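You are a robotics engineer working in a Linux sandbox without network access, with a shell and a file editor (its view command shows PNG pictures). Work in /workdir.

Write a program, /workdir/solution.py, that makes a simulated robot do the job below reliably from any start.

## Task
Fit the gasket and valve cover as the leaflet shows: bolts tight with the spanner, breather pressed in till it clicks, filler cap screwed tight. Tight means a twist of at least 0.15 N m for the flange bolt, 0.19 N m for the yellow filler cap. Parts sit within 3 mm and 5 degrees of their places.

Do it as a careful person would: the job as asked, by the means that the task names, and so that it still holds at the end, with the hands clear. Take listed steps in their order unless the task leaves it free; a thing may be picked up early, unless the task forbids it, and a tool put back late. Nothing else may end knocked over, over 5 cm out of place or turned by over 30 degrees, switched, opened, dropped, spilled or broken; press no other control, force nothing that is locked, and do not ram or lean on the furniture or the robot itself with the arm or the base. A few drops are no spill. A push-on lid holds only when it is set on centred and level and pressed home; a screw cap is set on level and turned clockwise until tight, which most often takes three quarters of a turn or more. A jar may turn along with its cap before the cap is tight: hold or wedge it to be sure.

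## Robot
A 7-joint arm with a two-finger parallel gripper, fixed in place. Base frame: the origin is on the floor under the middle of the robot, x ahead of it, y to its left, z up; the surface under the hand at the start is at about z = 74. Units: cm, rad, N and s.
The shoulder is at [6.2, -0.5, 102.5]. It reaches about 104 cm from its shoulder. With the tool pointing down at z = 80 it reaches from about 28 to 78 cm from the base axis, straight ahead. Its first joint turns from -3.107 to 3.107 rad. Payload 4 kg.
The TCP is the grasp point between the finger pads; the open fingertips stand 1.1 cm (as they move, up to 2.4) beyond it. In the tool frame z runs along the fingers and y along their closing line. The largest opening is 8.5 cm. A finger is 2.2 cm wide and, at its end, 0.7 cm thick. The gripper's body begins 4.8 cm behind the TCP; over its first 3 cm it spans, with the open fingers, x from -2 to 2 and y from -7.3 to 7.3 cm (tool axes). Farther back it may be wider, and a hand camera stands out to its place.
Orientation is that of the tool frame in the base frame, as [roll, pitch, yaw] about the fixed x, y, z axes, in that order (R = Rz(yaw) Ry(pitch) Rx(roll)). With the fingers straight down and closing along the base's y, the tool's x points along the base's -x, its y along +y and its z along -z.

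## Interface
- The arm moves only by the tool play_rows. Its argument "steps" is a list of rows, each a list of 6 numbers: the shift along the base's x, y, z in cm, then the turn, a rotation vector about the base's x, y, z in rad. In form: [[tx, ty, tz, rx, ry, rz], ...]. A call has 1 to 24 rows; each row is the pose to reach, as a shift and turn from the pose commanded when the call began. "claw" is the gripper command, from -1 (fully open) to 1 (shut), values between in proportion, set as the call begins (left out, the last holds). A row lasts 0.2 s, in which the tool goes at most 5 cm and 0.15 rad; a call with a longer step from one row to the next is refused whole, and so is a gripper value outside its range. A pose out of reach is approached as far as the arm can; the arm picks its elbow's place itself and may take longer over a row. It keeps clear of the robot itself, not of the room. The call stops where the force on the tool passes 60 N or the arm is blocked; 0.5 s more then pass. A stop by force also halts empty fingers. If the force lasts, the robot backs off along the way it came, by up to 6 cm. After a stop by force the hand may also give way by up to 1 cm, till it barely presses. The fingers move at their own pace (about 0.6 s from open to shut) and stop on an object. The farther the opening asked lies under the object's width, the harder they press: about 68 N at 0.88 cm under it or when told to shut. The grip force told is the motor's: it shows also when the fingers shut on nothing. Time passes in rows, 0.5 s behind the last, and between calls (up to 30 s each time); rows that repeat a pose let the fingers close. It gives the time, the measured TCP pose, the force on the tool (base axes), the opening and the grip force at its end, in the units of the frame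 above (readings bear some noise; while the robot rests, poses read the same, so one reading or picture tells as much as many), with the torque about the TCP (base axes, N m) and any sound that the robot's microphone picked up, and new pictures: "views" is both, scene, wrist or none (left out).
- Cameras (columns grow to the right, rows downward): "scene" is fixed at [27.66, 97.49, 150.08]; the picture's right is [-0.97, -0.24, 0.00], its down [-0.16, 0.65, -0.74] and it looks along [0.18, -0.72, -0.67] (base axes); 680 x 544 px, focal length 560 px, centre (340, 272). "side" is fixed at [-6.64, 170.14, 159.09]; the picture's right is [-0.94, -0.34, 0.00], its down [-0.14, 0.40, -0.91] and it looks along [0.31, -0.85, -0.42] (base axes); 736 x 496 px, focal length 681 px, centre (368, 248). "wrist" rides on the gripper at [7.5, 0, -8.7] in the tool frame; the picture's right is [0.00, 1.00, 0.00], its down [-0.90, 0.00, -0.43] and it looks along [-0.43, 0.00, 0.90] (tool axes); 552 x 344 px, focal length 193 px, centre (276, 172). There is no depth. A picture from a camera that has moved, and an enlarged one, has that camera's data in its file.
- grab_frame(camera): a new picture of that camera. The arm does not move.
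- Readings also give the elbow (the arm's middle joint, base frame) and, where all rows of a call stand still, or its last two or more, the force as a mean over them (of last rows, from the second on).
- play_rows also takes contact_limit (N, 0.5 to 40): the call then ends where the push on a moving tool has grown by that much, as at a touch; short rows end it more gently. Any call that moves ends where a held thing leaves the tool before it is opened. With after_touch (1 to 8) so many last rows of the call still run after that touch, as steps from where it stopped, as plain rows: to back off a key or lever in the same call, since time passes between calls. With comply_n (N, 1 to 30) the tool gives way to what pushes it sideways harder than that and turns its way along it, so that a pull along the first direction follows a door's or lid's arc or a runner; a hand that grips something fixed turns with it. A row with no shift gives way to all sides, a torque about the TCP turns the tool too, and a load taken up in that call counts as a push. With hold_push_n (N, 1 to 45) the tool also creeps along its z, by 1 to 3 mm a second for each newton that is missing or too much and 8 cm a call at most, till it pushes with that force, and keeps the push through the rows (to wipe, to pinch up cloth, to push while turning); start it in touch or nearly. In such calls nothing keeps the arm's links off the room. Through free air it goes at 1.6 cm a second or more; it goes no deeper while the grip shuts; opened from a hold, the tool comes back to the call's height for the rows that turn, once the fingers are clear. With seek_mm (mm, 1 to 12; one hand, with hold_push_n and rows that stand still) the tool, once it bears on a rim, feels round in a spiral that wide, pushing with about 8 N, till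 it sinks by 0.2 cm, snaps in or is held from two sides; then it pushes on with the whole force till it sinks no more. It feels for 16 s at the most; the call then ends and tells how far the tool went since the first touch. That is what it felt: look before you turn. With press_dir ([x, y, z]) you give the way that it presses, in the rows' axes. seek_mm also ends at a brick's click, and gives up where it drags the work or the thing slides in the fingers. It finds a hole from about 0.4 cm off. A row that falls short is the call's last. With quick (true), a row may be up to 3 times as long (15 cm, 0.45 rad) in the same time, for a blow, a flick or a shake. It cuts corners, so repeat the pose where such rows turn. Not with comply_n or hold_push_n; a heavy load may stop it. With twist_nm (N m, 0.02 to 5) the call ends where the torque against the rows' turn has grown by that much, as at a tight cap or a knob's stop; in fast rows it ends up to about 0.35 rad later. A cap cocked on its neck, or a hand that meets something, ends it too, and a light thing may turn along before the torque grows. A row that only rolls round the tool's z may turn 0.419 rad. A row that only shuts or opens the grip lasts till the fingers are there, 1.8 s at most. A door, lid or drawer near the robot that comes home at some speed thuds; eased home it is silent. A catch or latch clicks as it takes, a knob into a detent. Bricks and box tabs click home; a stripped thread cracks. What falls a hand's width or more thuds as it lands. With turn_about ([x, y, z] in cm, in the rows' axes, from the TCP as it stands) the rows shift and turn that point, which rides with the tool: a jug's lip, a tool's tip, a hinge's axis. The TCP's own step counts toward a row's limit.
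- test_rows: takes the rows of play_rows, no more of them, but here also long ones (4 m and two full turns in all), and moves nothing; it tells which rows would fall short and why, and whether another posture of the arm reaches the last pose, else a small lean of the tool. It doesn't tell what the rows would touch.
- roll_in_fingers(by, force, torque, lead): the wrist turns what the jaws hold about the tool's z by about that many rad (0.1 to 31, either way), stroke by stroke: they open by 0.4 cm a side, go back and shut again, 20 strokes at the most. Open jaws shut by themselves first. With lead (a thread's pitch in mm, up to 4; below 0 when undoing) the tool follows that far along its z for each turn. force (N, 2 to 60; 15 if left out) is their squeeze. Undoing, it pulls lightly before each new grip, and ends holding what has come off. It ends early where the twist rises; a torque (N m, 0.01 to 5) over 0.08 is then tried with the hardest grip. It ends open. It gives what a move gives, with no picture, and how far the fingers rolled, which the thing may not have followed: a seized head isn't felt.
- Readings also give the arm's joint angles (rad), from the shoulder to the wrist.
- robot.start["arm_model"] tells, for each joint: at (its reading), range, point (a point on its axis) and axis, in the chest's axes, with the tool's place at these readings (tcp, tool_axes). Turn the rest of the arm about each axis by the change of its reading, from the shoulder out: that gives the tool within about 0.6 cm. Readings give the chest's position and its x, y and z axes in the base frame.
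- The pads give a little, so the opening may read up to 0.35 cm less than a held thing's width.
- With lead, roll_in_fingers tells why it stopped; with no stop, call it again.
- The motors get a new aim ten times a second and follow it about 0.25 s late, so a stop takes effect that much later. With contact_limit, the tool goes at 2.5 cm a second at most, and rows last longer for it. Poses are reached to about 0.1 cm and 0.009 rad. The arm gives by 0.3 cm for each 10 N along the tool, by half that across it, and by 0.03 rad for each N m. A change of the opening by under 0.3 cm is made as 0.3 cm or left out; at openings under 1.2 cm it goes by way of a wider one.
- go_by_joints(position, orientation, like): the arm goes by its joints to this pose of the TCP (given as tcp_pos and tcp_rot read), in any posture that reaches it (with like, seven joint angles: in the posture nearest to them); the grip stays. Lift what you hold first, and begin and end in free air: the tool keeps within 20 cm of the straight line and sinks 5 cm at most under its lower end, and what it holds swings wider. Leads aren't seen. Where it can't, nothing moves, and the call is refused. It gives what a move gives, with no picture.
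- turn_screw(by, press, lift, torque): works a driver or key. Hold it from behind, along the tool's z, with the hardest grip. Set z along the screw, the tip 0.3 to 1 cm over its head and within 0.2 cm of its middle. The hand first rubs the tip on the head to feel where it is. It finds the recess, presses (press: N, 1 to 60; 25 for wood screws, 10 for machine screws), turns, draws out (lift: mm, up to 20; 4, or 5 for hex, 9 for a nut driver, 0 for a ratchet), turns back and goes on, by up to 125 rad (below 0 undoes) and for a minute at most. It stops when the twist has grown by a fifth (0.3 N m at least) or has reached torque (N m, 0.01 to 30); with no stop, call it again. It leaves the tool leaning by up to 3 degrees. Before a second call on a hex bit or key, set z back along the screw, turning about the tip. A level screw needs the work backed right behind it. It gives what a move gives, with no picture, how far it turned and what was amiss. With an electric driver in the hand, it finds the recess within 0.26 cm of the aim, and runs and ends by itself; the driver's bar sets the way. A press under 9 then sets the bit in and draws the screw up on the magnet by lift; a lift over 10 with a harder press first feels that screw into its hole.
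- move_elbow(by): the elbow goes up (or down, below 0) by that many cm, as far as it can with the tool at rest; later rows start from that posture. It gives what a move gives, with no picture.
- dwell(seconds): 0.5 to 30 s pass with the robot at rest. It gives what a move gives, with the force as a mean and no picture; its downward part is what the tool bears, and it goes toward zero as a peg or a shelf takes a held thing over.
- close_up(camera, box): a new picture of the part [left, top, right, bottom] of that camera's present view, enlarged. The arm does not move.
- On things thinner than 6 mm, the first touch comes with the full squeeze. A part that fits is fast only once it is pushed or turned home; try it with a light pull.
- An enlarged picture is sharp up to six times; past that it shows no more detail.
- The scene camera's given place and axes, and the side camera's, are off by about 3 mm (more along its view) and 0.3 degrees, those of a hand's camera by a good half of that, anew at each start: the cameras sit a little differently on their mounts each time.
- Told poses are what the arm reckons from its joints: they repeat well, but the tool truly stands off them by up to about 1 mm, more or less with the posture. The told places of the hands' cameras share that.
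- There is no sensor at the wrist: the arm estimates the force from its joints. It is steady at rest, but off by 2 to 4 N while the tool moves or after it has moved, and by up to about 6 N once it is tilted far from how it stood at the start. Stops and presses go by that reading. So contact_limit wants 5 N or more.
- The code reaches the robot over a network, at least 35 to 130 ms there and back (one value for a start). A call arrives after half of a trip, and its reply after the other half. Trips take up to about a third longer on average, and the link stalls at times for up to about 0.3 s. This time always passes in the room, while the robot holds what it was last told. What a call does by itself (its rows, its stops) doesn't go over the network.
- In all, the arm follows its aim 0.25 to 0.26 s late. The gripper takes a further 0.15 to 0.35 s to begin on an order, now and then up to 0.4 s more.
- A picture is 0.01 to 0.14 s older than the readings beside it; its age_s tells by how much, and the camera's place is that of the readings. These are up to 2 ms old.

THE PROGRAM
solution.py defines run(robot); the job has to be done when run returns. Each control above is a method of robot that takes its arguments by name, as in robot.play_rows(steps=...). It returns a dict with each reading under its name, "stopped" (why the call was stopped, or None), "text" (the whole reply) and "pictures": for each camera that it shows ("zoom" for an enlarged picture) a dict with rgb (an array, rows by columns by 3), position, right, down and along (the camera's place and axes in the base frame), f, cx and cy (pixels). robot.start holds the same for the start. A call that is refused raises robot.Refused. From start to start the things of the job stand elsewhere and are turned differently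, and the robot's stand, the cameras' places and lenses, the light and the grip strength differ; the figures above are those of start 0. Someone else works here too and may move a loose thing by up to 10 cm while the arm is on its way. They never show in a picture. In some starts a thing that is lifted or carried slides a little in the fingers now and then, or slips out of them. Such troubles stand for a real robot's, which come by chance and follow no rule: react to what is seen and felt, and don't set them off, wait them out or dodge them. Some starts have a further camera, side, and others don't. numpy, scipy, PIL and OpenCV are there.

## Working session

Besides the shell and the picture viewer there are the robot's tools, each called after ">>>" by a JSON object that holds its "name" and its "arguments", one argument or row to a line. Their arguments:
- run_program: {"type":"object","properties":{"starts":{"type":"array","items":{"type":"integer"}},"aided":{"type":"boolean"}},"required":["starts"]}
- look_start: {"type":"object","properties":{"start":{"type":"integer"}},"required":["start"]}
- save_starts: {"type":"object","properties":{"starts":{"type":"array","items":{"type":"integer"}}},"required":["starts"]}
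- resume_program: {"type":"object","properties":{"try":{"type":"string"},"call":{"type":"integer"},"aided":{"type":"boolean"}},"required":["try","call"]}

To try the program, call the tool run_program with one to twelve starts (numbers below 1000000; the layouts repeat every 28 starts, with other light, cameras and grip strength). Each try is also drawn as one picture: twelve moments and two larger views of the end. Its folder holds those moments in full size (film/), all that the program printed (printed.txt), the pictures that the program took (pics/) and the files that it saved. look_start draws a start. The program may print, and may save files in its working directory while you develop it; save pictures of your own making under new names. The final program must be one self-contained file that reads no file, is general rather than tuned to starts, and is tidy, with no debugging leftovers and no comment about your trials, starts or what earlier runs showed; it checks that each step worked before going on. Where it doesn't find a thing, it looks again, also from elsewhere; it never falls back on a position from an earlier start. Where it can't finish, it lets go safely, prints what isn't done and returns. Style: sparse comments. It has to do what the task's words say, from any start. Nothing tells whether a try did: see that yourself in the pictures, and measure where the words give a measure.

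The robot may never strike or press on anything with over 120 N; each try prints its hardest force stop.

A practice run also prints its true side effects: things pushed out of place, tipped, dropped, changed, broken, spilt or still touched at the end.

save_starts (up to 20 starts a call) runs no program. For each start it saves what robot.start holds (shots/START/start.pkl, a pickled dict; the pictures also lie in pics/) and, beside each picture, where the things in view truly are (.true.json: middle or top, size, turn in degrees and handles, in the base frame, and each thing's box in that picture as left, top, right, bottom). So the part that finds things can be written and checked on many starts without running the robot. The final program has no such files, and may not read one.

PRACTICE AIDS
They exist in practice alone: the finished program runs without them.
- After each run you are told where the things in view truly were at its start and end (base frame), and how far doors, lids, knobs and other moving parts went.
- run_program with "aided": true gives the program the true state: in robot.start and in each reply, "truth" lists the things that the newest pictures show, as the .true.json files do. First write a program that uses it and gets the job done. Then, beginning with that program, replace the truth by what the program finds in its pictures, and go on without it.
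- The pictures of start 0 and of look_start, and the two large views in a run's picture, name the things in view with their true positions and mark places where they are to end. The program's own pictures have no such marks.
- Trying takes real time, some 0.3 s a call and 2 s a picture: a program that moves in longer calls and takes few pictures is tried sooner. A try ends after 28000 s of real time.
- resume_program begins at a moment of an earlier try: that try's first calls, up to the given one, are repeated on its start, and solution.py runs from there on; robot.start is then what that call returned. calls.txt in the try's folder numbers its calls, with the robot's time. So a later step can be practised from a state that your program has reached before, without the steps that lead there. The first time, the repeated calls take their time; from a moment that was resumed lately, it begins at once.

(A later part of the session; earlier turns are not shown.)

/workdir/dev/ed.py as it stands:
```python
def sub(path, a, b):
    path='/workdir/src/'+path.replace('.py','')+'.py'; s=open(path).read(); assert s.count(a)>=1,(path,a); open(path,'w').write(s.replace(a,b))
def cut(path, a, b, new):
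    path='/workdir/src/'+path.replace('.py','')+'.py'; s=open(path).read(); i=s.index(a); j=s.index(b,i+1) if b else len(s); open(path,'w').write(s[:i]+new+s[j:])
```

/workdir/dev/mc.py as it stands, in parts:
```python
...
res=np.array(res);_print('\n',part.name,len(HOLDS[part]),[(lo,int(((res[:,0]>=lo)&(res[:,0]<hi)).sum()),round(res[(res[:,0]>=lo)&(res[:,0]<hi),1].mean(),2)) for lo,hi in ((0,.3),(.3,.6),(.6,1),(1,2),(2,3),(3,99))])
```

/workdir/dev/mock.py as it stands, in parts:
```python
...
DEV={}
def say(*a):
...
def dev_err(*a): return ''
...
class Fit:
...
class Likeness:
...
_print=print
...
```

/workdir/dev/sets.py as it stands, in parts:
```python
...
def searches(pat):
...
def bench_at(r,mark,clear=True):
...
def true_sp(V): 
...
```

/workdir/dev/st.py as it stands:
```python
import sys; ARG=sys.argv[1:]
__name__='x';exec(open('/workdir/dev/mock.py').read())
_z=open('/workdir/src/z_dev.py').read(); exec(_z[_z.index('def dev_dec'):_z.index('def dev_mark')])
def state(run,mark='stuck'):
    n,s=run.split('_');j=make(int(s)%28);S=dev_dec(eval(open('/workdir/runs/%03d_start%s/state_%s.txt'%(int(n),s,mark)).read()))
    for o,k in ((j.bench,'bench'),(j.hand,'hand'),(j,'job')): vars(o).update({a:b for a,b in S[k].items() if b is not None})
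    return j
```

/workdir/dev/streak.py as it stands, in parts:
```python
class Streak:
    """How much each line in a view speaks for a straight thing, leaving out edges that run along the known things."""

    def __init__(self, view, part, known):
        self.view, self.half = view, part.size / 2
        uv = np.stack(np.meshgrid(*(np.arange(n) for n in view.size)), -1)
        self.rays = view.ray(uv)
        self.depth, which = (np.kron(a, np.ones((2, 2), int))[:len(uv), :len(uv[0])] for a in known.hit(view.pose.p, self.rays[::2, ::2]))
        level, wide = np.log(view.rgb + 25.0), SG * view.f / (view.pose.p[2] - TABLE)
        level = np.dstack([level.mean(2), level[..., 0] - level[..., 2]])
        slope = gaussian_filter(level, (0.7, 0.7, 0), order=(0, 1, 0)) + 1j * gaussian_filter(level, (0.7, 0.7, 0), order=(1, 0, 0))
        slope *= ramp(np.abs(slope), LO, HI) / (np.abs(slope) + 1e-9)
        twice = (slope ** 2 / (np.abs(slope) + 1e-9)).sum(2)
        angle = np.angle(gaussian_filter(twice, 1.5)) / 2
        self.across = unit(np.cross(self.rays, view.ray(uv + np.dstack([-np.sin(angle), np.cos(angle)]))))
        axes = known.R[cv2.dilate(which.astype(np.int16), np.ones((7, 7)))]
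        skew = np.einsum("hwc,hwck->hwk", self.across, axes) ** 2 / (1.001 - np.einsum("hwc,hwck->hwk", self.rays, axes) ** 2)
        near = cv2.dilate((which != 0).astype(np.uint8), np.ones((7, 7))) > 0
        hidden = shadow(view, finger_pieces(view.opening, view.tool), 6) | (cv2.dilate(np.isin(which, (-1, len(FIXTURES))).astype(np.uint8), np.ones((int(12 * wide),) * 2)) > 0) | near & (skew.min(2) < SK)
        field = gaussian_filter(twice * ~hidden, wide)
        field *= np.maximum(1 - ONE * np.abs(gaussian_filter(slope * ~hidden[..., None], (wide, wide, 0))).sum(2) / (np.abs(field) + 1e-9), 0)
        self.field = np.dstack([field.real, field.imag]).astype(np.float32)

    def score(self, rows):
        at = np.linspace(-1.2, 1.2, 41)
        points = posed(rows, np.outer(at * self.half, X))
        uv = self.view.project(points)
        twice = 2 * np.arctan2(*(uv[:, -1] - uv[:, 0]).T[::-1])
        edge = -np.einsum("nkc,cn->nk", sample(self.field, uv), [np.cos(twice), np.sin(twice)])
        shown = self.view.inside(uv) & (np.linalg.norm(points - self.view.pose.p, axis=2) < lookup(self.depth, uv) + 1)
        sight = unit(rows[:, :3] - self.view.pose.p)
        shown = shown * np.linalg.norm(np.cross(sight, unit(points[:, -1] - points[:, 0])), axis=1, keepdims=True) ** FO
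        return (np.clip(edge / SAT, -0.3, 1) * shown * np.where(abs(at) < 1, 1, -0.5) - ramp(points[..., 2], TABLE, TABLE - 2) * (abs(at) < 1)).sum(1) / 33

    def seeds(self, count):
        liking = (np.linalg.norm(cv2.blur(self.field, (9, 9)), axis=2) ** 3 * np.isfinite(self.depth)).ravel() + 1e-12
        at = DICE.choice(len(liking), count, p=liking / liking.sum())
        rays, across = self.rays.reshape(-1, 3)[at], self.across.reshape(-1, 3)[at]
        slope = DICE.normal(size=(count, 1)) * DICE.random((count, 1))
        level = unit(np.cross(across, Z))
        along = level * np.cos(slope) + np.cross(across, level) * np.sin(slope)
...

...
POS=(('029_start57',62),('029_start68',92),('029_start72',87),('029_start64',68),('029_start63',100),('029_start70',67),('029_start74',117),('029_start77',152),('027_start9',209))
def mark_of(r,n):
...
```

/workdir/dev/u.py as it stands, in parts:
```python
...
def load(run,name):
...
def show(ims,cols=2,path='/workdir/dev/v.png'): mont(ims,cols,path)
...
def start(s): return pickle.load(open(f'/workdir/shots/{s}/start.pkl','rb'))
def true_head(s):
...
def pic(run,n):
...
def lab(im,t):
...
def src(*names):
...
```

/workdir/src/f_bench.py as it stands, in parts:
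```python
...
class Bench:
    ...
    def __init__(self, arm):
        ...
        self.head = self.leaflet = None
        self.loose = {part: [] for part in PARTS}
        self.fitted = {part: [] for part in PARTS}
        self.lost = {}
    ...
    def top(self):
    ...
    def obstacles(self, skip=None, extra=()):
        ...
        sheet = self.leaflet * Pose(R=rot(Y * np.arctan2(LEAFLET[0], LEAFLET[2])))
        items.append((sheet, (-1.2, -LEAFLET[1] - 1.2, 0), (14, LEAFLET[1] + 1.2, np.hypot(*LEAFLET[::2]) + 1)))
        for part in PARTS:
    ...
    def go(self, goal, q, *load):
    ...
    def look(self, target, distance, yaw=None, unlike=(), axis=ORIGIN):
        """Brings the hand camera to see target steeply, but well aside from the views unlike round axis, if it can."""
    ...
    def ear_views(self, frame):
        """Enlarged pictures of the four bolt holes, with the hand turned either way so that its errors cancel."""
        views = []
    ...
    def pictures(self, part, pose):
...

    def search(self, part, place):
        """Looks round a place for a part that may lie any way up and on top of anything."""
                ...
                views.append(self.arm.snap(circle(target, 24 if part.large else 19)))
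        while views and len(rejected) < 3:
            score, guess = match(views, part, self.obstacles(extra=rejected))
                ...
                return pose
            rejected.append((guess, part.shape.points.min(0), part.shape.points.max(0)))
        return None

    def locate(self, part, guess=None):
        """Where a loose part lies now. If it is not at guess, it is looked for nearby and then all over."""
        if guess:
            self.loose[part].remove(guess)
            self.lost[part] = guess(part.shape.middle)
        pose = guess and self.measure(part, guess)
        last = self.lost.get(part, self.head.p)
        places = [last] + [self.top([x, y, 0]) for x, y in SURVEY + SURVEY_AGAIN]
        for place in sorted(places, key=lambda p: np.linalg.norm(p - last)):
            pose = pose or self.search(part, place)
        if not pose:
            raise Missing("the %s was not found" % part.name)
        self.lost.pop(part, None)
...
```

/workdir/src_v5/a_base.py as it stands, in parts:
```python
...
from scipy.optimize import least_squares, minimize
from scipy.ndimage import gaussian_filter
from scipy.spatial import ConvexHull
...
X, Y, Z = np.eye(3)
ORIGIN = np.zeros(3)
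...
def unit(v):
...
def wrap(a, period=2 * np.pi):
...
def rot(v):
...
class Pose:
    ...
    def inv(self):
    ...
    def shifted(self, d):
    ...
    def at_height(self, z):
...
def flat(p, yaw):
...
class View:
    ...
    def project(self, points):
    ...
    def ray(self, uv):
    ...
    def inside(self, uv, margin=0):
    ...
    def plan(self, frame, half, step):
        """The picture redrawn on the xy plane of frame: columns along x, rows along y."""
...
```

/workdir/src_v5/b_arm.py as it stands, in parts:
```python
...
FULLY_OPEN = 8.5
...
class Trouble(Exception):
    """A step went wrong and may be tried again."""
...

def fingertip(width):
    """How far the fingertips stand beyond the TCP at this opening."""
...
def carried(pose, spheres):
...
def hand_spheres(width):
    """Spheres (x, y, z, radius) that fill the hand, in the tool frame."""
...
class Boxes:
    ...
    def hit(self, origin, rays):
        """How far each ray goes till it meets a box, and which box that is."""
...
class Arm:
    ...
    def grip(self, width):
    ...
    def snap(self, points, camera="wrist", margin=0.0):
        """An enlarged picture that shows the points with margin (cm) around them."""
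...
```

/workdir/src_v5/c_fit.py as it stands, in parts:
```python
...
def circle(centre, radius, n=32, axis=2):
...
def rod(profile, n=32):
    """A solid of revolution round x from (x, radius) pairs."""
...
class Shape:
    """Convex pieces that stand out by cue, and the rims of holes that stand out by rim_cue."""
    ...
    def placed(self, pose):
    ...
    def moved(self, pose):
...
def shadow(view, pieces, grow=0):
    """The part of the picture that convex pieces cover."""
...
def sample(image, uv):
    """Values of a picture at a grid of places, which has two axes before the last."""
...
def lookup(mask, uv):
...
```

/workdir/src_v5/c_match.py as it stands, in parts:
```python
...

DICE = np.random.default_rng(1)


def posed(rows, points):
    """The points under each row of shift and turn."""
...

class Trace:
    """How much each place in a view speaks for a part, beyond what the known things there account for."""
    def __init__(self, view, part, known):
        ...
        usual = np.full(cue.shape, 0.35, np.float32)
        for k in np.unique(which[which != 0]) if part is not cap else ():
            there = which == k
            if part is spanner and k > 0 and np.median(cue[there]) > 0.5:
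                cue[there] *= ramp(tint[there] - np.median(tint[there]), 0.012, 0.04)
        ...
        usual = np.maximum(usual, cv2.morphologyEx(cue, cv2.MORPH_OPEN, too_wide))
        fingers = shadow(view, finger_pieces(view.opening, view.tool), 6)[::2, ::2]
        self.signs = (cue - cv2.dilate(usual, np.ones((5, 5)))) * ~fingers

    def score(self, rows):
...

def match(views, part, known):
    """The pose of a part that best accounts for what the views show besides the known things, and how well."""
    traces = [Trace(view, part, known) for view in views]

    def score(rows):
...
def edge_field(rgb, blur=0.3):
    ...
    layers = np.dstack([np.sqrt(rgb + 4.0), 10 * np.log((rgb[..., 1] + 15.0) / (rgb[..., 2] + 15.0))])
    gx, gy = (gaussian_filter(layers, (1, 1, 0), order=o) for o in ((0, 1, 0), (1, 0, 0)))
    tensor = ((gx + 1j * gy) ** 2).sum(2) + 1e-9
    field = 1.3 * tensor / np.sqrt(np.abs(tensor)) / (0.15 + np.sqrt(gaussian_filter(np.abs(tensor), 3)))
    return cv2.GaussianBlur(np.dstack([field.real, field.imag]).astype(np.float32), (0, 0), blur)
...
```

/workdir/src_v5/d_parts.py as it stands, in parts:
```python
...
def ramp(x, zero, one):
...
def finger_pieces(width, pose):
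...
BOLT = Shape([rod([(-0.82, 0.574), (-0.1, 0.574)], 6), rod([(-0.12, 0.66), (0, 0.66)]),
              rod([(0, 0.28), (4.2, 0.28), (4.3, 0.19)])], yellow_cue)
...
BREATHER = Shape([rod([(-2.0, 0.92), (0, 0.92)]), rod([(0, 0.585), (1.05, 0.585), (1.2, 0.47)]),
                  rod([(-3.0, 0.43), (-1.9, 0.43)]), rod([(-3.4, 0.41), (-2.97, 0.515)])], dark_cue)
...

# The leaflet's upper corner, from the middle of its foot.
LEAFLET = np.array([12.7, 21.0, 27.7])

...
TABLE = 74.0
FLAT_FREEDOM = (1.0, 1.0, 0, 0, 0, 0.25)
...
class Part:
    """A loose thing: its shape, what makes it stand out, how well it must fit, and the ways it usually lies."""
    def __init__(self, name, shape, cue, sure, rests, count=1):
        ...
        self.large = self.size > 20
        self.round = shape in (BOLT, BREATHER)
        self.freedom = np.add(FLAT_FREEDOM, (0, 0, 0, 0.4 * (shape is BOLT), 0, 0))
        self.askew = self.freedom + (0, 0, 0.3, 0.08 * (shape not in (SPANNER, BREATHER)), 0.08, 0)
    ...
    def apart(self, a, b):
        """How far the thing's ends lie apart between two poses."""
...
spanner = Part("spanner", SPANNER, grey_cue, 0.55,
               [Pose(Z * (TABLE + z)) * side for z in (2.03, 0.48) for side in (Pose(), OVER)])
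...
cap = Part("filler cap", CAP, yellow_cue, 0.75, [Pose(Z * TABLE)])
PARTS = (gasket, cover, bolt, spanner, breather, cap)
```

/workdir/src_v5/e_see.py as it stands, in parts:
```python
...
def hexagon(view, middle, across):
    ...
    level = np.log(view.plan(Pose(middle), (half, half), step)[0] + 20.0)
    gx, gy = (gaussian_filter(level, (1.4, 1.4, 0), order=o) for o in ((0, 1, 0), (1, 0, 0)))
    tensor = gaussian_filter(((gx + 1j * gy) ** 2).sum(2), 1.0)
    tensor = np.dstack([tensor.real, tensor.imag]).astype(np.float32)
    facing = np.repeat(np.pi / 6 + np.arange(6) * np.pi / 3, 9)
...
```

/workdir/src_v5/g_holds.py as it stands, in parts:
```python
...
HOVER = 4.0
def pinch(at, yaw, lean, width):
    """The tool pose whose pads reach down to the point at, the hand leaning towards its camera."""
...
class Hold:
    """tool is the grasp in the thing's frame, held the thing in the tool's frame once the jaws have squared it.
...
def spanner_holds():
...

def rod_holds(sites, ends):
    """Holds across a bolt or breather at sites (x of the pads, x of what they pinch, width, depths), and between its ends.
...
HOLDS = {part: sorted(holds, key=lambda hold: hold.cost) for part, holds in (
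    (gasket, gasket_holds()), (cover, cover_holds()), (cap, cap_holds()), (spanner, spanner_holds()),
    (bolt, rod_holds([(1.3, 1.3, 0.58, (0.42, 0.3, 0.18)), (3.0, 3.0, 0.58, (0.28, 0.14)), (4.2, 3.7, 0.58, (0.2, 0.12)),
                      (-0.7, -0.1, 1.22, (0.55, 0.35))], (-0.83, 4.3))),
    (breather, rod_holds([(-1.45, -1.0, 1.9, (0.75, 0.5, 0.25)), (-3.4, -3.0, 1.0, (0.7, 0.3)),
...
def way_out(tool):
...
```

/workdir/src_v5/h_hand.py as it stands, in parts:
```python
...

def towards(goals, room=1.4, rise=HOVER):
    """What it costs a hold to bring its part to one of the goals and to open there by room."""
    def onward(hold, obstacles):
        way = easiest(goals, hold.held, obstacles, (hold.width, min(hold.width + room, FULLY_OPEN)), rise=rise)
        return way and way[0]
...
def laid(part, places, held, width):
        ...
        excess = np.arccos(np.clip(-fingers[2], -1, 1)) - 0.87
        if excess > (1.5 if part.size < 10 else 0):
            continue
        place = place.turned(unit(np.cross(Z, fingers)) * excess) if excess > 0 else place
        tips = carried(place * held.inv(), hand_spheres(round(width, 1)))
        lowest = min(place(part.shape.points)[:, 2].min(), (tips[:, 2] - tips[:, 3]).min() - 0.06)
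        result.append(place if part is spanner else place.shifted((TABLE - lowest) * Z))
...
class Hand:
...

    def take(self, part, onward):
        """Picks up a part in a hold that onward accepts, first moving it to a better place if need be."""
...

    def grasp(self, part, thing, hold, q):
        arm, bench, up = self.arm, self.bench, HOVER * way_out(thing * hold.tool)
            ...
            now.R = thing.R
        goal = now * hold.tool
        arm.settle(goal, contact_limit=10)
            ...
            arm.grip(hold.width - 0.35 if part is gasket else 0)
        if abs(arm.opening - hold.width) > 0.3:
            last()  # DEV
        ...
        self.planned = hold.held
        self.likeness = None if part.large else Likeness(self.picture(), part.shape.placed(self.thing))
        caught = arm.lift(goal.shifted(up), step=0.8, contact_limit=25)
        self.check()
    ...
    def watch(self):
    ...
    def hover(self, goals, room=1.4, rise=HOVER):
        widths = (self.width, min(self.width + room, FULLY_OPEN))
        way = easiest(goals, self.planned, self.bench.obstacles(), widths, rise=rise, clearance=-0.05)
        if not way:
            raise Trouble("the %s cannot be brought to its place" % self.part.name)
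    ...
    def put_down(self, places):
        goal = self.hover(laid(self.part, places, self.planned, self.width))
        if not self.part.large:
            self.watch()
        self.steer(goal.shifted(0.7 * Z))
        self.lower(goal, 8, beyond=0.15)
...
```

```bash
cd /workdir && python3 - <<'E'
exec(open('dev/ed.py').read())
sub('c_match','''def match(views, part, known):
    """The pose of a part that best accounts for what the views show besides the known things, and how well."""
    traces = [Trace(view, part, known) for view in views]
''','''class Streak:
    """How much each line in a view speaks for a thin straight thing, but for edges that run along the known things."""

    def __init__(self, view, part, known):
        self.view, self.half = view, part.size / 2
        uv = np.stack(np.meshgrid(*(np.arange(0, n, 2) for n in view.size)), -1)
        self.rays = view.ray(uv)
        self.depth, which = known.hit(view.pose.p, self.rays)
        slope = gradient(np.log(view.rgb + 25.0) @ [[1 / 3, 1], [1 / 3, 0], [1 / 3, -1]], 0.7)
        strength, way = ramp(np.abs(slope), 0.03, 0.06), np.exp(1j * np.angle(slope))
        once, twice = (gaussian_filter(strength * way ** k, (1, 1, 0))[::2, ::2] for k in (1, 2))
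        angle = np.angle(twice.sum(2)) / 2
        self.across = unit(np.cross(self.rays, view.ray(uv + np.dstack([-np.sin(angle), np.cos(angle)]))))
        near, wide = maximum_filter(which, 5), 0.22 * view.f / (view.pose.p[2] - TABLE)
        off, depthwise = (np.einsum("hwc,hwck->hwk", v, known.R[near]) ** 2 for v in (self.across, self.rays))
        counts = ((near == BENCH) | (off > 0.025 * (1 - depthwise)).all(2)) & clear_of_fingers(view)
        counts &= ~maximum_filter(np.isin(which, (NOTHING, SHEET)), int(12 * wide))
        once, twice = (gaussian_filter(edges * counts[..., None], (wide, wide, 0)) for edges in (once, twice))
        lines = np.maximum(np.abs(twice.sum(2)) - 0.5 * np.abs(once).sum(2), 0) * np.exp(1j * np.angle(twice.sum(2)))
        self.lines = np.dstack([lines.real, lines.imag]).astype(np.float32)

    def score(self, rows):
        at = np.linspace(-1.2, 1.2, 41)
        points, within = posed(rows, np.outer(at * self.half, X)), np.abs(at) < 1
        sight, uv = points - self.view.pose.p, self.view.project(points)
        angle = 2 * np.arctan2(*(uv[:, -1] - uv[:, 0]).T[::-1])
        edge = np.clip(-5 * np.einsum("nkc,cn->nk", sample(self.lines, uv), [np.cos(angle), np.sin(angle)]), -0.3, 1)
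        edge *= self.view.inside(uv) & (np.linalg.norm(sight, axis=2) < lookup(self.depth, uv / 2) + 1)
        length = np.linalg.norm(np.cross(unit(sight.mean(1)), unit(points[:, -1] - points[:, 0])), axis=1)
        sunk = ramp(points[:, within, 2], TABLE + 0.5, TABLE - 1.5).mean(1)
        return length ** 0.6 * (edge[:, within].mean(1) - 0.12 * edge[:, ~within].mean(1)) - sunk

    def seeds(self, count):
        """Rows of shift and turn that lay the thing along some edge in this view."""
        liking = (np.linalg.norm(cv2.blur(self.lines, (5, 5)), axis=2) ** 3 * np.isfinite(self.depth)).ravel() + 1e-12
        at = DICE.choice(len(liking), count, p=liking / liking.sum())
        rays, across = self.rays.reshape(-1, 3)[at], self.across.reshape(-1, 3)[at]
        slope, level = DICE.normal(size=(count, 1)) * DICE.random((count, 1)), unit(np.cross(across, Z))
        along = level * np.cos(slope) + np.cross(across, level) * np.sin(slope)
        far = np.minimum(self.depth.ravel()[at, None], 99) - DICE.exponential(1 + 6 * np.abs(slope))
        places = self.view.pose.p + rays * far + along * DICE.uniform(-self.half, self.half, (count, 1))
        return np.column_stack([places, unit(np.cross(X, along)) * np.arccos(along[:, :1])])


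def match(views, part, known):
    """The pose of a part that best accounts for what the views show besides the known things, and how well."""
    traces = [(Streak if part is stick else Trace)(view, part, known) for view in views]
''')
sub('c_match','''        fingers = shadow(view, finger_pieces(view.opening, view.tool), 6)[::2, ::2]
        self.signs = (cue - cv2.dilate(usual, np.ones((5, 5)))) * ~fingers
''','''        self.signs = (cue - cv2.dilate(usual, np.ones((5, 5)))) * clear_of_fingers(view)
''')
sub('c_match','class Trace:','''def gradient(layers, blur):
    """The slope of each layer of a picture, as complex numbers."""
    return sum(k * gaussian_filter(layers, (blur, blur, 0), order=o) for k, o in ((1, (0, 1, 0)), (1j, (1, 0, 0))))


def clear_of_fingers(view):
    return ~shadow(view, finger_pieces(view.opening, view.tool), 6)[::2, ::2]


class Trace:''')
sub('c_match','which[which != 0]','which[which != BENCH]')
sub('c_match','k > 0 and np.median','k != NOTHING and np.median')
sub('c_match','''    gx, gy = (gaussian_filter(layers, (1, 1, 0), order=o) for o in ((0, 1, 0), (1, 0, 0)))
    tensor = ((gx + 1j * gy) ** 2).sum(2) + 1e-9
''','''    tensor = (gradient(layers, 1) ** 2).sum(2) + 1e-9
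''')
sub('e_see','''    gx, gy = (gaussian_filter(level, (1.4, 1.4, 0), order=o) for o in ((0, 1, 0), (1, 0, 0)))
    tensor = gaussian_filter(((gx + 1j * gy) ** 2).sum(2), 1.0)
''','''    tensor = gaussian_filter((gradient(level, 1.4) ** 2).sum(2), 1.0)
''')
sub('c_match','DICE = np.random.default_rng(1)\n','DICE = np.random.default_rng(1)\nNOTHING, BENCH, SHEET = -1, 0, 1  # what a ray may meet among the known things\n')
sub('a_base','from scipy.ndimage import gaussian_filter','from scipy.ndimage import gaussian_filter, maximum_filter')
sub('f_bench','items.append((sheet,','items.insert(SHEET, (sheet,')
sub('d_parts','''
# The leaflet's upper''','''
# All that can be told of a spanner that stands on edge or leans on something.
STICK = Shape([rod([(-8.2, 0.6), (8.2, 0.6)], 8)])

# The leaflet's upper''')
sub('d_parts','shape in (BOLT, BREATHER)\n','shape in (BOLT, BREATHER, STICK)\n')
sub('d_parts','PARTS = (','stick = Part("spanner", STICK, None, 0.45, [Pose(Z * (TABLE + 0.6), rot(X * 0.55))])\nPARTS = (')
E
cat > /tmp/t6.py <<'E'
exec(open('/workdir/dev/sets.py').read());s=open('/workdir/dev/streak.py').read();exec(s[s.index('POS='):])
if sys.argv[1]=='p':
  for r,n in POS:
    V=[pic(r,n+i) for i in range(3)];ob=bench_at(r,mark_of(r,n)).obstacles();o=[]
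    more=[v for v in (pic(r,n+i) for i in range(3,6)) if v.who[0]=='pictures']
    for W in (V,V,V+more):
        s,g=match(W,stick,ob);t=true_sp(V);d=g.p-t['centre'];d-=g.R[:,0]*(d@g.R[:,0])
        o.append('%.2f(%.1f %d %d)'%(s,np.linalg.norm(d),np.degrees(wrap(g.yaw-np.radians(t['yaw']),np.pi)),abs(np.degrees(np.arcsin(g.R[2,0])))))
    print(r,*o,len(more),flush=True)
else:
  S=[s for s in searches('029*') if len(s[3])==3];rg=np.random.default_rng(0);N=[]
  for i in rg.permutation(len(S)):
    r,m,k,pics,name=S[i];V=[pic(r,n) for n in pics];t=true_sp(V)
    b=bench_at(r,m,False)
    if t and not any(np.linalg.norm(p(spanner.shape.middle)-t['centre'])<1 for p in b.loose[spanner]): continue
    s,g=match(V,stick,b.obstacles());N.append((round(float(s),2),r[9:],pics[0],b.top.inv()(g.p).round().tolist()))
    if len(N)==50: break
  print(sorted(N)[::-1][:6])
E
export OMP_NUM_THREADS=1 OPENBLAS_NUM_THREADS=1; (python3 /tmp/t6.py p & python3 /tmp/t6.py n; wait) 2>&1 | cut -c1-300
```

```text
029_start57 0.19(15.1 -62 60) 0.17(14.3 23 24) 0.18(20.6 -78 39) 0
029_start68 0.25(18.8 22 49) 0.20(15.6 8 2) 0.10(15.6 9 2) 3
029_start72 0.29(14.1 -4 1) 0.29(14.0 -3 2) 0.15(4.3 0 0) 3
029_start64 0.30(16.2 5 27) 0.30(16.1 5 26) 0.30(16.2 4 24) 0
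029_start63 0.33(12.5 6 37) 0.33(13.0 5 38) 0.33(12.5 5 37) 0
029_start70 0.33(20.3 65 6) 0.33(21.7 57 3) 0.33(22.2 68 6) 0
029_start74 0.29(9.7 23 12) 0.29(10.3 24 10) 0.29(9.0 23 10) 0
029_start77 0.33(17.6 -39 20) 0.33(18.2 -40 20) 0.33(17.0 -39 20) 0
027_start9 0.30(15.0 -8 1) 0.30(15.1 -8 1) 0.19(5.2 1 17) 3
[(0.91, '72', 509, [-4.0, 29.0, 6.0]), (0.62, '79', 251, [-2.0, -28.0, 17.0]), (0.61, '56', 174, [3.0, -20.0, 11.0]), (0.58, '58', 228, [-3.0, 18.0, 11.0]), (0.55, '58', 343, [10.0, 14.0, 15.0]), (0.55, '56', 263, [-6.0, 36.0, 6.0])]
```

```bash
cd /workdir && python3 - <<'E'
exec(open('dev/ed.py').read())
sub('c_match','''        edge = np.clip(-5 * np.einsum("nkc,cn->nk", sample(self.lines, uv), [np.cos(angle), np.sin(angle)]), -0.3, 1)
''','''        edge = np.clip(-5 * np.einsum("nkc,cn->nk", sample(self.lines, uv / 2), [np.cos(angle), np.sin(angle)]), -0.3, 1)
''')
E
export OMP_NUM_THREADS=1 OPENBLAS_NUM_THREADS=1; (python3 /tmp/t6.py p & python3 /tmp/t6.py n; wait) 2>&1 | cut -c1-300
```

```text
029_start57 0.97(0.5 0 0) 0.97(0.5 0 0) 0.97(0.5 0 0) 0
029_start68 0.95(0.7 0 3) 0.95(0.7 0 3) 0.48(0.7 0 3) 3
029_start72 0.94(0.3 0 1) 0.94(0.4 0 1) 0.94(0.2 0 2) 3
029_start64 0.93(0.4 -1 1) 0.93(0.5 -1 0) 0.93(0.5 -1 0) 0
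029_start63 0.70(1.0 4 50) 0.70(1.0 4 50) 0.70(1.0 4 50) 0
029_start70 0.60(0.2 -3 60) 0.60(0.3 -3 60) 0.60(0.3 -3 60) 0
029_start74 0.66(0.4 -6 50) 0.66(0.3 -7 51) 0.66(0.3 -6 51) 0
029_start77 0.52(0.7 7 54) 0.52(0.7 7 55) 0.52(0.7 7 54) 0
027_start9 0.95(0.2 -1 2) 0.95(0.3 -1 1) 0.95(0.3 0 1) 3
[(0.46, '56', 269, [-8.0, 52.0, 2.0]), (0.45, '63', 142, [-11.0, -29.0, 1.0]), (0.42, '79', 251, [-5.0, -22.0, 1.0]), (0.42, '66', 457, [-21.0, -7.0, 1.0]), (0.42, '56', 308, [-8.0, 52.0, 2.0]), (0.4, '56', 213, [-14.0, 1.0, 1.0])]
```

```bash
cd /workdir && python3 - <<'E'
exec(open('dev/ed.py').read())
sub('b_arm','''def fingertip(width):''','''class Askew(Trouble):
    """The spanner stands on edge or leans on something."""


def fingertip(width):''')
sub('d_parts','STICK, None, 0.45,','STICK, None, 0.48,')
sub('f_bench','''        self.loose = {part: [] for part in PARTS}
''','''        self.loose = {part: [] for part in PARTS + (stick,)}
''')
cut('f_bench','    def search(self','        while views and','''    def overviews(self, target, radius, distance, axis=ORIGIN):
        views = []
        for _ in range(3):
            if self.look(target, distance, unlike=views, axis=axis):
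                views.append(self.arm.snap(circle(target, radius)))
        return views

    def search(self, part, place):
        """Looks round a place for a part that may lie any way up and on top of anything."""
        above = np.r_[place[:2], TABLE + 40]
        target = above - Z * (min(self.obstacles().hit(above, -Z[None])[0][0], 40) - 1)
        views, rejected = self.overviews(target, 24 if part.large else 19, 42), []
''')
sub('f_bench','''part.shape.points.max(0)))
        return None
''','''part.shape.points.max(0)))
        if views and part is spanner:
            self.search_askew(views)
        return None

    def search_askew(self, views):
        score, guess = match(views, stick, self.obstacles())
        say('stick', float(score), guess, dev_err(stick, guess))  # DEV
        if score > 0.4:
            score, guess = match(views + self.overviews(guess.p, 17, 30, guess.R[:, 0]), stick, self.obstacles())
            say('stick2', float(score), guess, dev_err(stick, guess))  # DEV
        if score > stick.sure:
            self.loose[stick] = [guess]
            raise Askew("the spanner does not lie flat")
''')
cut('h_hand','    def locate(self','    def take(self','''    def locate(self, part, guess=None):
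        """Where a loose part lies. It is shifted first if it lies so that it cannot be made out or gripped."""
        bench = self.bench
        try:
            thing = bench.locate(part, guess)
        except Askew:
            thing = bench.loose[stick][0]
            bench.lost[part] = (self.move_aside(stick, thing) or self.drag(stick, thing)).p
            raise
        return thing if len(self.blocked) < 3 else bench.locate(part, self.drag(part, thing))

''')
cut('h_hand','    def grasp(self','        goal = now * hold.tool','''    def confirm(self, part, thing):
        """A last look at a part from just above it; returns its pose as seen from there."""
        fit = Fit(self.bench.pictures(part, thing), part.shape.moved(Pose(R=thing.R)), Pose(thing.p), FLAT_FREEDOM, 0.4)
        now = fit.pose * Pose(R=thing.R)
        say('hover', thing.inv() * now, fit.quality)  # DEV
        if fit.quality < 0.3 or part.apart(now, thing) > (0.8 if part.large else 0.45):
            raise Trouble("the %s is no longer where it was" % part.name)
        return Pose(now.p, thing.R) if part.round and abs(thing.R[2, 0]) > 0.8 else now

    def grasp(self, part, thing, hold, q):
        arm, bench, up = self.arm, self.bench, HOVER * way_out(thing * hold.tool)
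        arm.grip(hold.gape)
        bench.go((thing * hold.tool).shifted(up), q)
        say('grasp', part.name, HOLDS[part].index(hold), hold.cost, hold.gape, hold.tool)  # DEV
        now = thing if part is stick else self.confirm(part, thing)
''')
sub('h_hand','if abs(arm.opening - hold.width) > 0.3:','if abs(arm.opening - hold.width) > (0.5 if part is stick else 0.3):')
sub('h_hand','''        self.likeness = None if part.large else Likeness(self.picture(), part.shape.placed(self.thing))
''','''        self.likeness = None if part.large or part is stick else Likeness(self.picture(), part.shape.placed(self.thing))
''')
sub('h_hand','''        if not self.part.large:
            self.watch()
        self.steer(goal.shifted(0.7 * Z))''','''        if self.likeness:
            self.watch()
        self.steer(goal.shifted(0.7 * Z))''')
sub('h_hand','if excess > (1.5 if part.size < 10 else 0):','if excess > (1.5 if part.size < 10 else 0.4 * part.round):')
sub('g_holds','''def rod_holds(''','''def stick_holds():
    for x, yaw, lean, roll, depth, gape in product((0, -3, 3, -5.5, 5.5), (0, np.pi), (0, -0.45, 0.45, -0.9, 0.9),
                                                   (0, 0.35, -0.35, 0.7, -0.7, 1.1, -1.1), (1.1, 0.6, 0.25), (3.8, 2.4)):
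        square = pinch([x, 0, -depth], yaw, lean, 0.65)
        cost = 5 + 0.15 * abs(x) + abs(lean) + 1.5 * abs(roll) - depth - 0.8 * gape
        yield Hold(Pose(R=rot(X * roll)) * square, 0.65, gape, cost, square, direct=False)


def rod_holds(''')
sub('g_holds','''(spanner, spanner_holds()),
''','''(spanner, spanner_holds()),
    (stick, stick_holds()),
''')
E
sed -n 1,200p dev/mock.py | cut -c1-220 | head -70
```

```text
# kinematic mock with perfect sight: tests logic and planning.  usage: mock.py layouts...
exec(open('/workdir/dev/u.py').read());src()
import time,types,traceback
VERB='-v' in sys.argv
DEV={}
def say(*a):
    if VERB or a[0] in('aside','rake') or a[0]=='swing' and a[1][0]>6: OUT.append(' '.join(str(np.round(x,2)) if isinstance(x,(float,np.ndarray)) else str(x) for x in a if not isinstance(x,Pose)))
def last(*a): pass
dev_mark=dev_picture=last
def dev_err(*a): return ''
tru=dev_err
def dev_trouble(n,t): OUT.append('TROUBLE %s: %s'%(n,t))
class Fit:
    def __init__(s,views,shape,guess,*a,**k):
        s.pose=Pose(guess.p,guess.R);s.quality=1.;s.score=1
        s.edges=[types.SimpleNamespace(view=v,misses=lambda p:np.zeros(3),scale=1,weight=np.ones(50)) for v in views]
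def hexagon(view,m,*a,**k): return float(np.round(m[0]))
def lettering(*a): return .3
def coloured(*a): return 1
class Likeness:
    def __init__(s,*a): pass
    def slide(s,v): return Pose()
class Mock:
    class Refused(Exception): pass
    def __init__(s,n):
        s.start=start(n);s.q=np.array(s.start['joint angles']);s.pose=forward(s.q)[2];s.open=8.5;s.n=0;s.t=0;s.flips=0
    def rep(s,stop=None,text='',**k):
        s.n+=1
        return dict(tcp_pos=s.pose.p,tcp_rot=Rotation.from_matrix(s.pose.R).as_euler('xyz'),opening=s.open,ft_force=[0,0,0],torque=[0,0,1.],finger_force=0,stopped=stop,text=text+' heard: snap',**{'joint angles':s.q},**k)
    def play_rows(s,steps,claw=None,**k):
        base=prev=s.job.arm.aim;assert 0<len(steps)<=24
        for r in steps:
            p=base.turned(r[3:]).shifted(r[:3]);v=rotvec(prev.R.T@p.R)
            assert np.linalg.norm(p.p-prev.p)<=5 and np.linalg.norm(v)<=(.419 if np.abs(v[:2]).max()<1e-3 else .15),'row too long'
            opts=[o for d in (0,-.01,.01,-.03,.03,-.08,.08,-.2,.2) for o in inverse(p,s.q[2]+d) if slack(o)>-.04]
            q=min(opts,key=lambda o:np.linalg.norm(o-s.q),default=None)
            if q is None or np.abs(q-s.q).max()>1.5: OUT.append('SHORT');return s.rep(text='out of reach')
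            s.q,s.pose,prev=q,p,p;s.t+=.2
        if claw is not None:
            s.open=(1-claw)/2*8.5
            f=sys._getframe(3)
            if f.f_code.co_name=='grasp' and s.open<f.f_locals['hold'].width: s.open=f.f_locals['hold'].width
            elif s.open==0 and 'cap' in f.f_code.co_name: s.open=1.2
            elif f.f_code.co_name=='run_down': s.open=max(s.open,1)
        return s.rep('torque' if 'hold_push_n' in k and 'twist_nm' in k and s.job.cap_turns>1 else None)
    def go_by_joints(s,position,orientation,like):
        s.t+=np.abs(s.q-like).max()*3+.7;s.q=np.array(like);s.pose=Pose(position,Rotation.from_euler('xyz',orientation).as_matrix());return s.rep()
    def roll_in_fingers(s,by,**k):
        f=sys._getframe(2).f_locals;left=max((f['bolts'][f['k']].p[2]-f['mouth'][2]-.02)*62.8,0)
        return s.rep('the twist rose' if left<by else None,**{'fingers rolled':min(left,by)})
def layout(n):
    f='/workdir/dev/layouts/%d.pkl'%n
    if os.path.exists(f):
        d=pickle.load(open(f,'rb'));return Pose(*d['leaflet']),{p:[Pose(*x) for x in d[p.name]] for p in PARTS}
    top=true_head(n).at_height(74);L={p:[] for p in PARTS};L[spanner]=[top*flat([-17.5,-34.3,2.03],-np.pi/2)]
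    for t in truth(n):
        k=t['name'].split()[-1];c=np.array(t['centre']);y=np.radians(t['yaw']);p=dict(cover=cover,cap=cap,gasket=gasket,valve=breather,bolt=bolt).get(k)
        if p: L[p].append(flat(c*[1,1,0],y+np.pi/2*p.large)*Pose(-p.shape.middle*X)*p.rests[0])
    return top*Pose(19*X),L
def make(n):
    r=Mock(n);j=r.job=Job(r);b=j.bench;b.head=true_head(n);b.leaflet,b.loose=layout(n);DEV['job']=j
    j.arm.snap=lambda *a,**k:types.SimpleNamespace(pose=j.arm.pose*j.arm.mount,tool=j.arm.pose)
    return j
_print=print
def print(*a): pass
if __name__=='__main__':
  for n in [int(a) for a in sys.argv[1:] if a[0]!='-'] or range(28):
    OUT=[];t=time.time();j=make(n);res='ok'
    try:
        for name,step in j.steps()[2:]:
```

```bash
cd /workdir && cat dev/mc.py | cut -c1-240; sed -i "s/b.leaflet,b.loose=layout(n);/b.leaflet,b.loose=layout(n);b.loose[stick]=[];/" dev/mock.py; sed -i "s/    return j/    j.bench.loose[stick]=[];return j/" dev/st.py
cat > /tmp/t7.py <<'E'
exec(open('/workdir/dev/sets.py').read());s=open('/workdir/dev/streak.py').read();exec(s[s.index('POS='):])
out=[]
for r,n in POS:
    m=mark_of(r,n);s,g=match([pic(r,n+i) for i in range(3)],stick,bench_at(r,m).obstacles());out.append(('%d_%s'%(int(r[:3]),r[9:]),m,g.p,g.R))
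pickle.dump(out,open('/workdir/dev/sticks.pkl','wb'))
E
python3 /tmp/t7.py
cat > /tmp/t8.py <<'E'
exec(open('/workdir/dev/st.py').read())
for r,m,p,R in pickle.load(open('/workdir/dev/sticks.pkl','rb')):
    OUT=[];j=state(r,m);j.hand.part=None;j.bench.loose[spanner]=[];g=Pose(p,R);j.bench.loose[stick]=[g];t=time.time()
    try: res=j.hand.move_aside(stick,g) or j.hand.drag(stick,g); res=j.bench.top.inv()(res.p).round()
    except Trouble as e: res=e
    h=[h for h in HOLDS[stick] if h.held is j.hand.planned]
    _print(r,res,h and (round(h[0].cost,1),h[0].gape,(g*h[0].tool).R[:,2].round(2)),OUT,round(time.time()-t))
E
python3 /tmp/t8.py 2>&1 | cut -c1-250
```

```text
import sys; ARG=sys.argv[1:]
__name__='x';exec(open('/workdir/dev/mock.py').read())
part=dict(bolt=bolt,breather=breather,cap=cap)[ARG[0]];rng=np.random.default_rng(0);res=[];t0=time.time()
while time.time()-t0<float(ARG[1]):
    n=int(rng.integers(28));j=make(n);b=j.bench
    sp=b.loose[spanner];b.loose={p:[] for p in PARTS};b.loose[spanner]=sp;b.fitted[cover]=[j.seat(cover)];ob=b.obstacles()
    for _ in range(10):
        t=b.top*flat([rng.uniform(-24,8),rng.uniform(-18,45),-TABLE],rng.uniform(0,7))*part.rests[0]
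        P=t(part.skin);P[:,2]=np.maximum(P[:,2],TABLE+.35);g=Boxes([(b.top,lo,hi) for lo,hi in FIXTURES[1:]]).gaps(np.column_stack([P,0*P[:,0]])).min()
        if g<0: continue
        if g>3: res.append((g,1));continue
        ok=any(ease(t*h.tool,ob,(h.width,h.gape),clearance=-.12) for h in HOLDS[part]);res.append((g,ok))
        if not ok and g>.3: r=b.top.inv()*t;_print(n,r.p[:2].round(1),round(np.degrees(r.yaw)),round(g,2),end=' | ')
res=np.array(res);_print('\n',part.name,len(HOLDS[part]),[(lo,int(((res[:,0]>=lo)&(res[:,0]<hi)).sum()),round(res[(res[:,0]>=lo)&(res[:,0]<hi),1].mean(),2)) for lo,hi in ((0,.3),(.3,.6),(.6,1),(1,2),(2,3),(3,99))])
29_57 [ -7. -47.   1.] (4.2, 2.4, array([ 0.76, -0.19, -0.62])) ['aside spanner 24 True [ -7.44 -18.19   0.52]'] 5
29_68 [-10. -47.   1.] (3.1, 3.8, array([-0.58,  0.48, -0.66])) ['aside spanner 24 True [ -6.56 -19.47   0.95]'] 3
29_72 [-16. -47.   1.] (3.1, 3.8, array([ 0.01,  0.77, -0.64])) ['aside spanner 24 True [-14.7  -21.2    0.72]'] 3
29_64 [-10. -44.   1.] (3.1, 3.8, array([ 0.25, -0.75, -0.61])) ['aside spanner 24 True [-14.04 -24.98   0.62]'] 3
29_63 [-1. 25.  1.] (4.1, 3.8, array([ 0.29, -0.3 , -0.91])) ['aside spanner 24 True [-7.05  6.02  6.75]'] 4
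29_70 [-16.  31.   1.] (2.6, 3.8, array([ 0.15, -0.01, -0.99])) ['aside spanner 24 True [ -5.95 -12.88   9.03]', 'SHORT'] 4
29_74 [-1. 28.  1.] (3.1, 3.8, array([ 0.01, -0.  , -1.  ])) ['aside spanner 24 True [7.37 8.93 6.82]'] 3
29_77 [-16. -47.   1.] (3.1, 3.8, array([-0.06, -0.  , -1.  ])) ['aside spanner 24 True [8.07 1.2  6.63]'] 3
27_9 [-10. -44.   1.] (2.6, 3.8, array([-0.25,  0.72, -0.65])) ['aside spanner 24 True [-13.94 -24.27   0.8 ]'] 3
```

```bash
cd /workdir && python3 - <<'E'
exec(open('dev/ed.py').read())
sub('h_hand','''        tips = carried(place * held.inv(), hand_spheres(round(width, 1)))
''','''        tips = carried(place * held.inv(), np.vstack([hand_spheres(round(w, 1)) for w in opened(width)]))
''')
sub('h_hand','''def towards(goals, room=1.4''','''def opened(width, room=1.4):
    return width, min(width + room, FULLY_OPEN)


def towards(goals, room=1.4''')
sub('h_hand','(hold.width, min(hold.width + room, FULLY_OPEN)), rise=rise)','opened(hold.width, room), rise=rise)')
sub('h_hand','''        widths = (self.width, min(self.width + room, FULLY_OPEN))
        way = easiest(goals, self.planned, self.bench.obstacles(), widths, rise=rise, clearance=-0.05)
''','''        way = easiest(goals, self.planned, self.bench.obstacles(), opened(self.width, room), rise=rise, clearance=-0.05)
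''')
E
python3 /tmp/t8.py 2>&1 | cut -c1-150
cat > /tmp/t9.py <<'E'
exec(open('/workdir/dev/u.py').read());src()
ims=[]
for s in sorted(int(x) for x in os.listdir('/workdir/shots'))[:28:1][::2][:12]:
    v=View(start(s)['pictures']['scene']);top=true_head(s).at_height(74)
    im,ok=v.plan(top*flat([5,0,0],np.pi/2),(66,36),0.33);im=(im*ok[...,None]).copy()
    a=lambda x,y:(int(200+y/.33),int(109-(x-5)/.33))
    cv2.rectangle(im,a(-24,-58),a(16,58),(255,0,0),1);ims.append(lab(im,s))
show(ims,4)
E
python3 /tmp/t9.py
```

```text
29_57 [-10. -50.   1.] (2.5, 3.8, array([-0.,  0., -1.])) ['aside spanner 24 True [ -7.44 -18.19   0.52]'] 1
29_68 [-13. -47.   1.] (1.8, 3.8, array([-0.3 ,  0.25, -0.92])) ['aside spanner 24 True [ -6.56 -19.47   0.95]'] 1
29_72 [-16. -44.   1.] (2.2, 3.8, array([-0.  , -0.03, -1.  ])) ['aside spanner 24 True [-14.7  -21.2    0.72]'] 1
29_64 [-16. -44.   1.] (1.7, 3.8, array([ 0.  , -0.01, -1.  ])) ['aside spanner 24 True [-14.04 -24.98   0.62]'] 1
29_63 [-1. 25.  2.] (2.8, 3.8, array([ 0.63, -0.04, -0.78])) ['aside spanner 24 True [-7.05  6.02  6.75]'] 3
29_70 [-16. -47.   2.] (1.3, 3.8, array([ 0.87, -0.04, -0.5 ])) ['aside spanner 24 True [ -5.95 -12.88   9.03]', 'SHORT'] 3
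29_74 [-4. 34.  1.] (3.2, 3.8, array([-0.4 , -0.28, -0.87])) ['aside spanner 24 True [7.37 8.93 6.82]'] 2
29_77 [-16. -47.   1.] (3.1, 3.8, array([-0.06, -0.  , -1.  ])) ['aside spanner 24 True [8.07 1.2  6.63]'] 3
27_9 [-16. -47.   1.] (1.7, 3.8, array([ 0.01, -0.04, -1.  ])) ['aside spanner 24 True [-13.94 -24.27   0.8 ]'] 1
```

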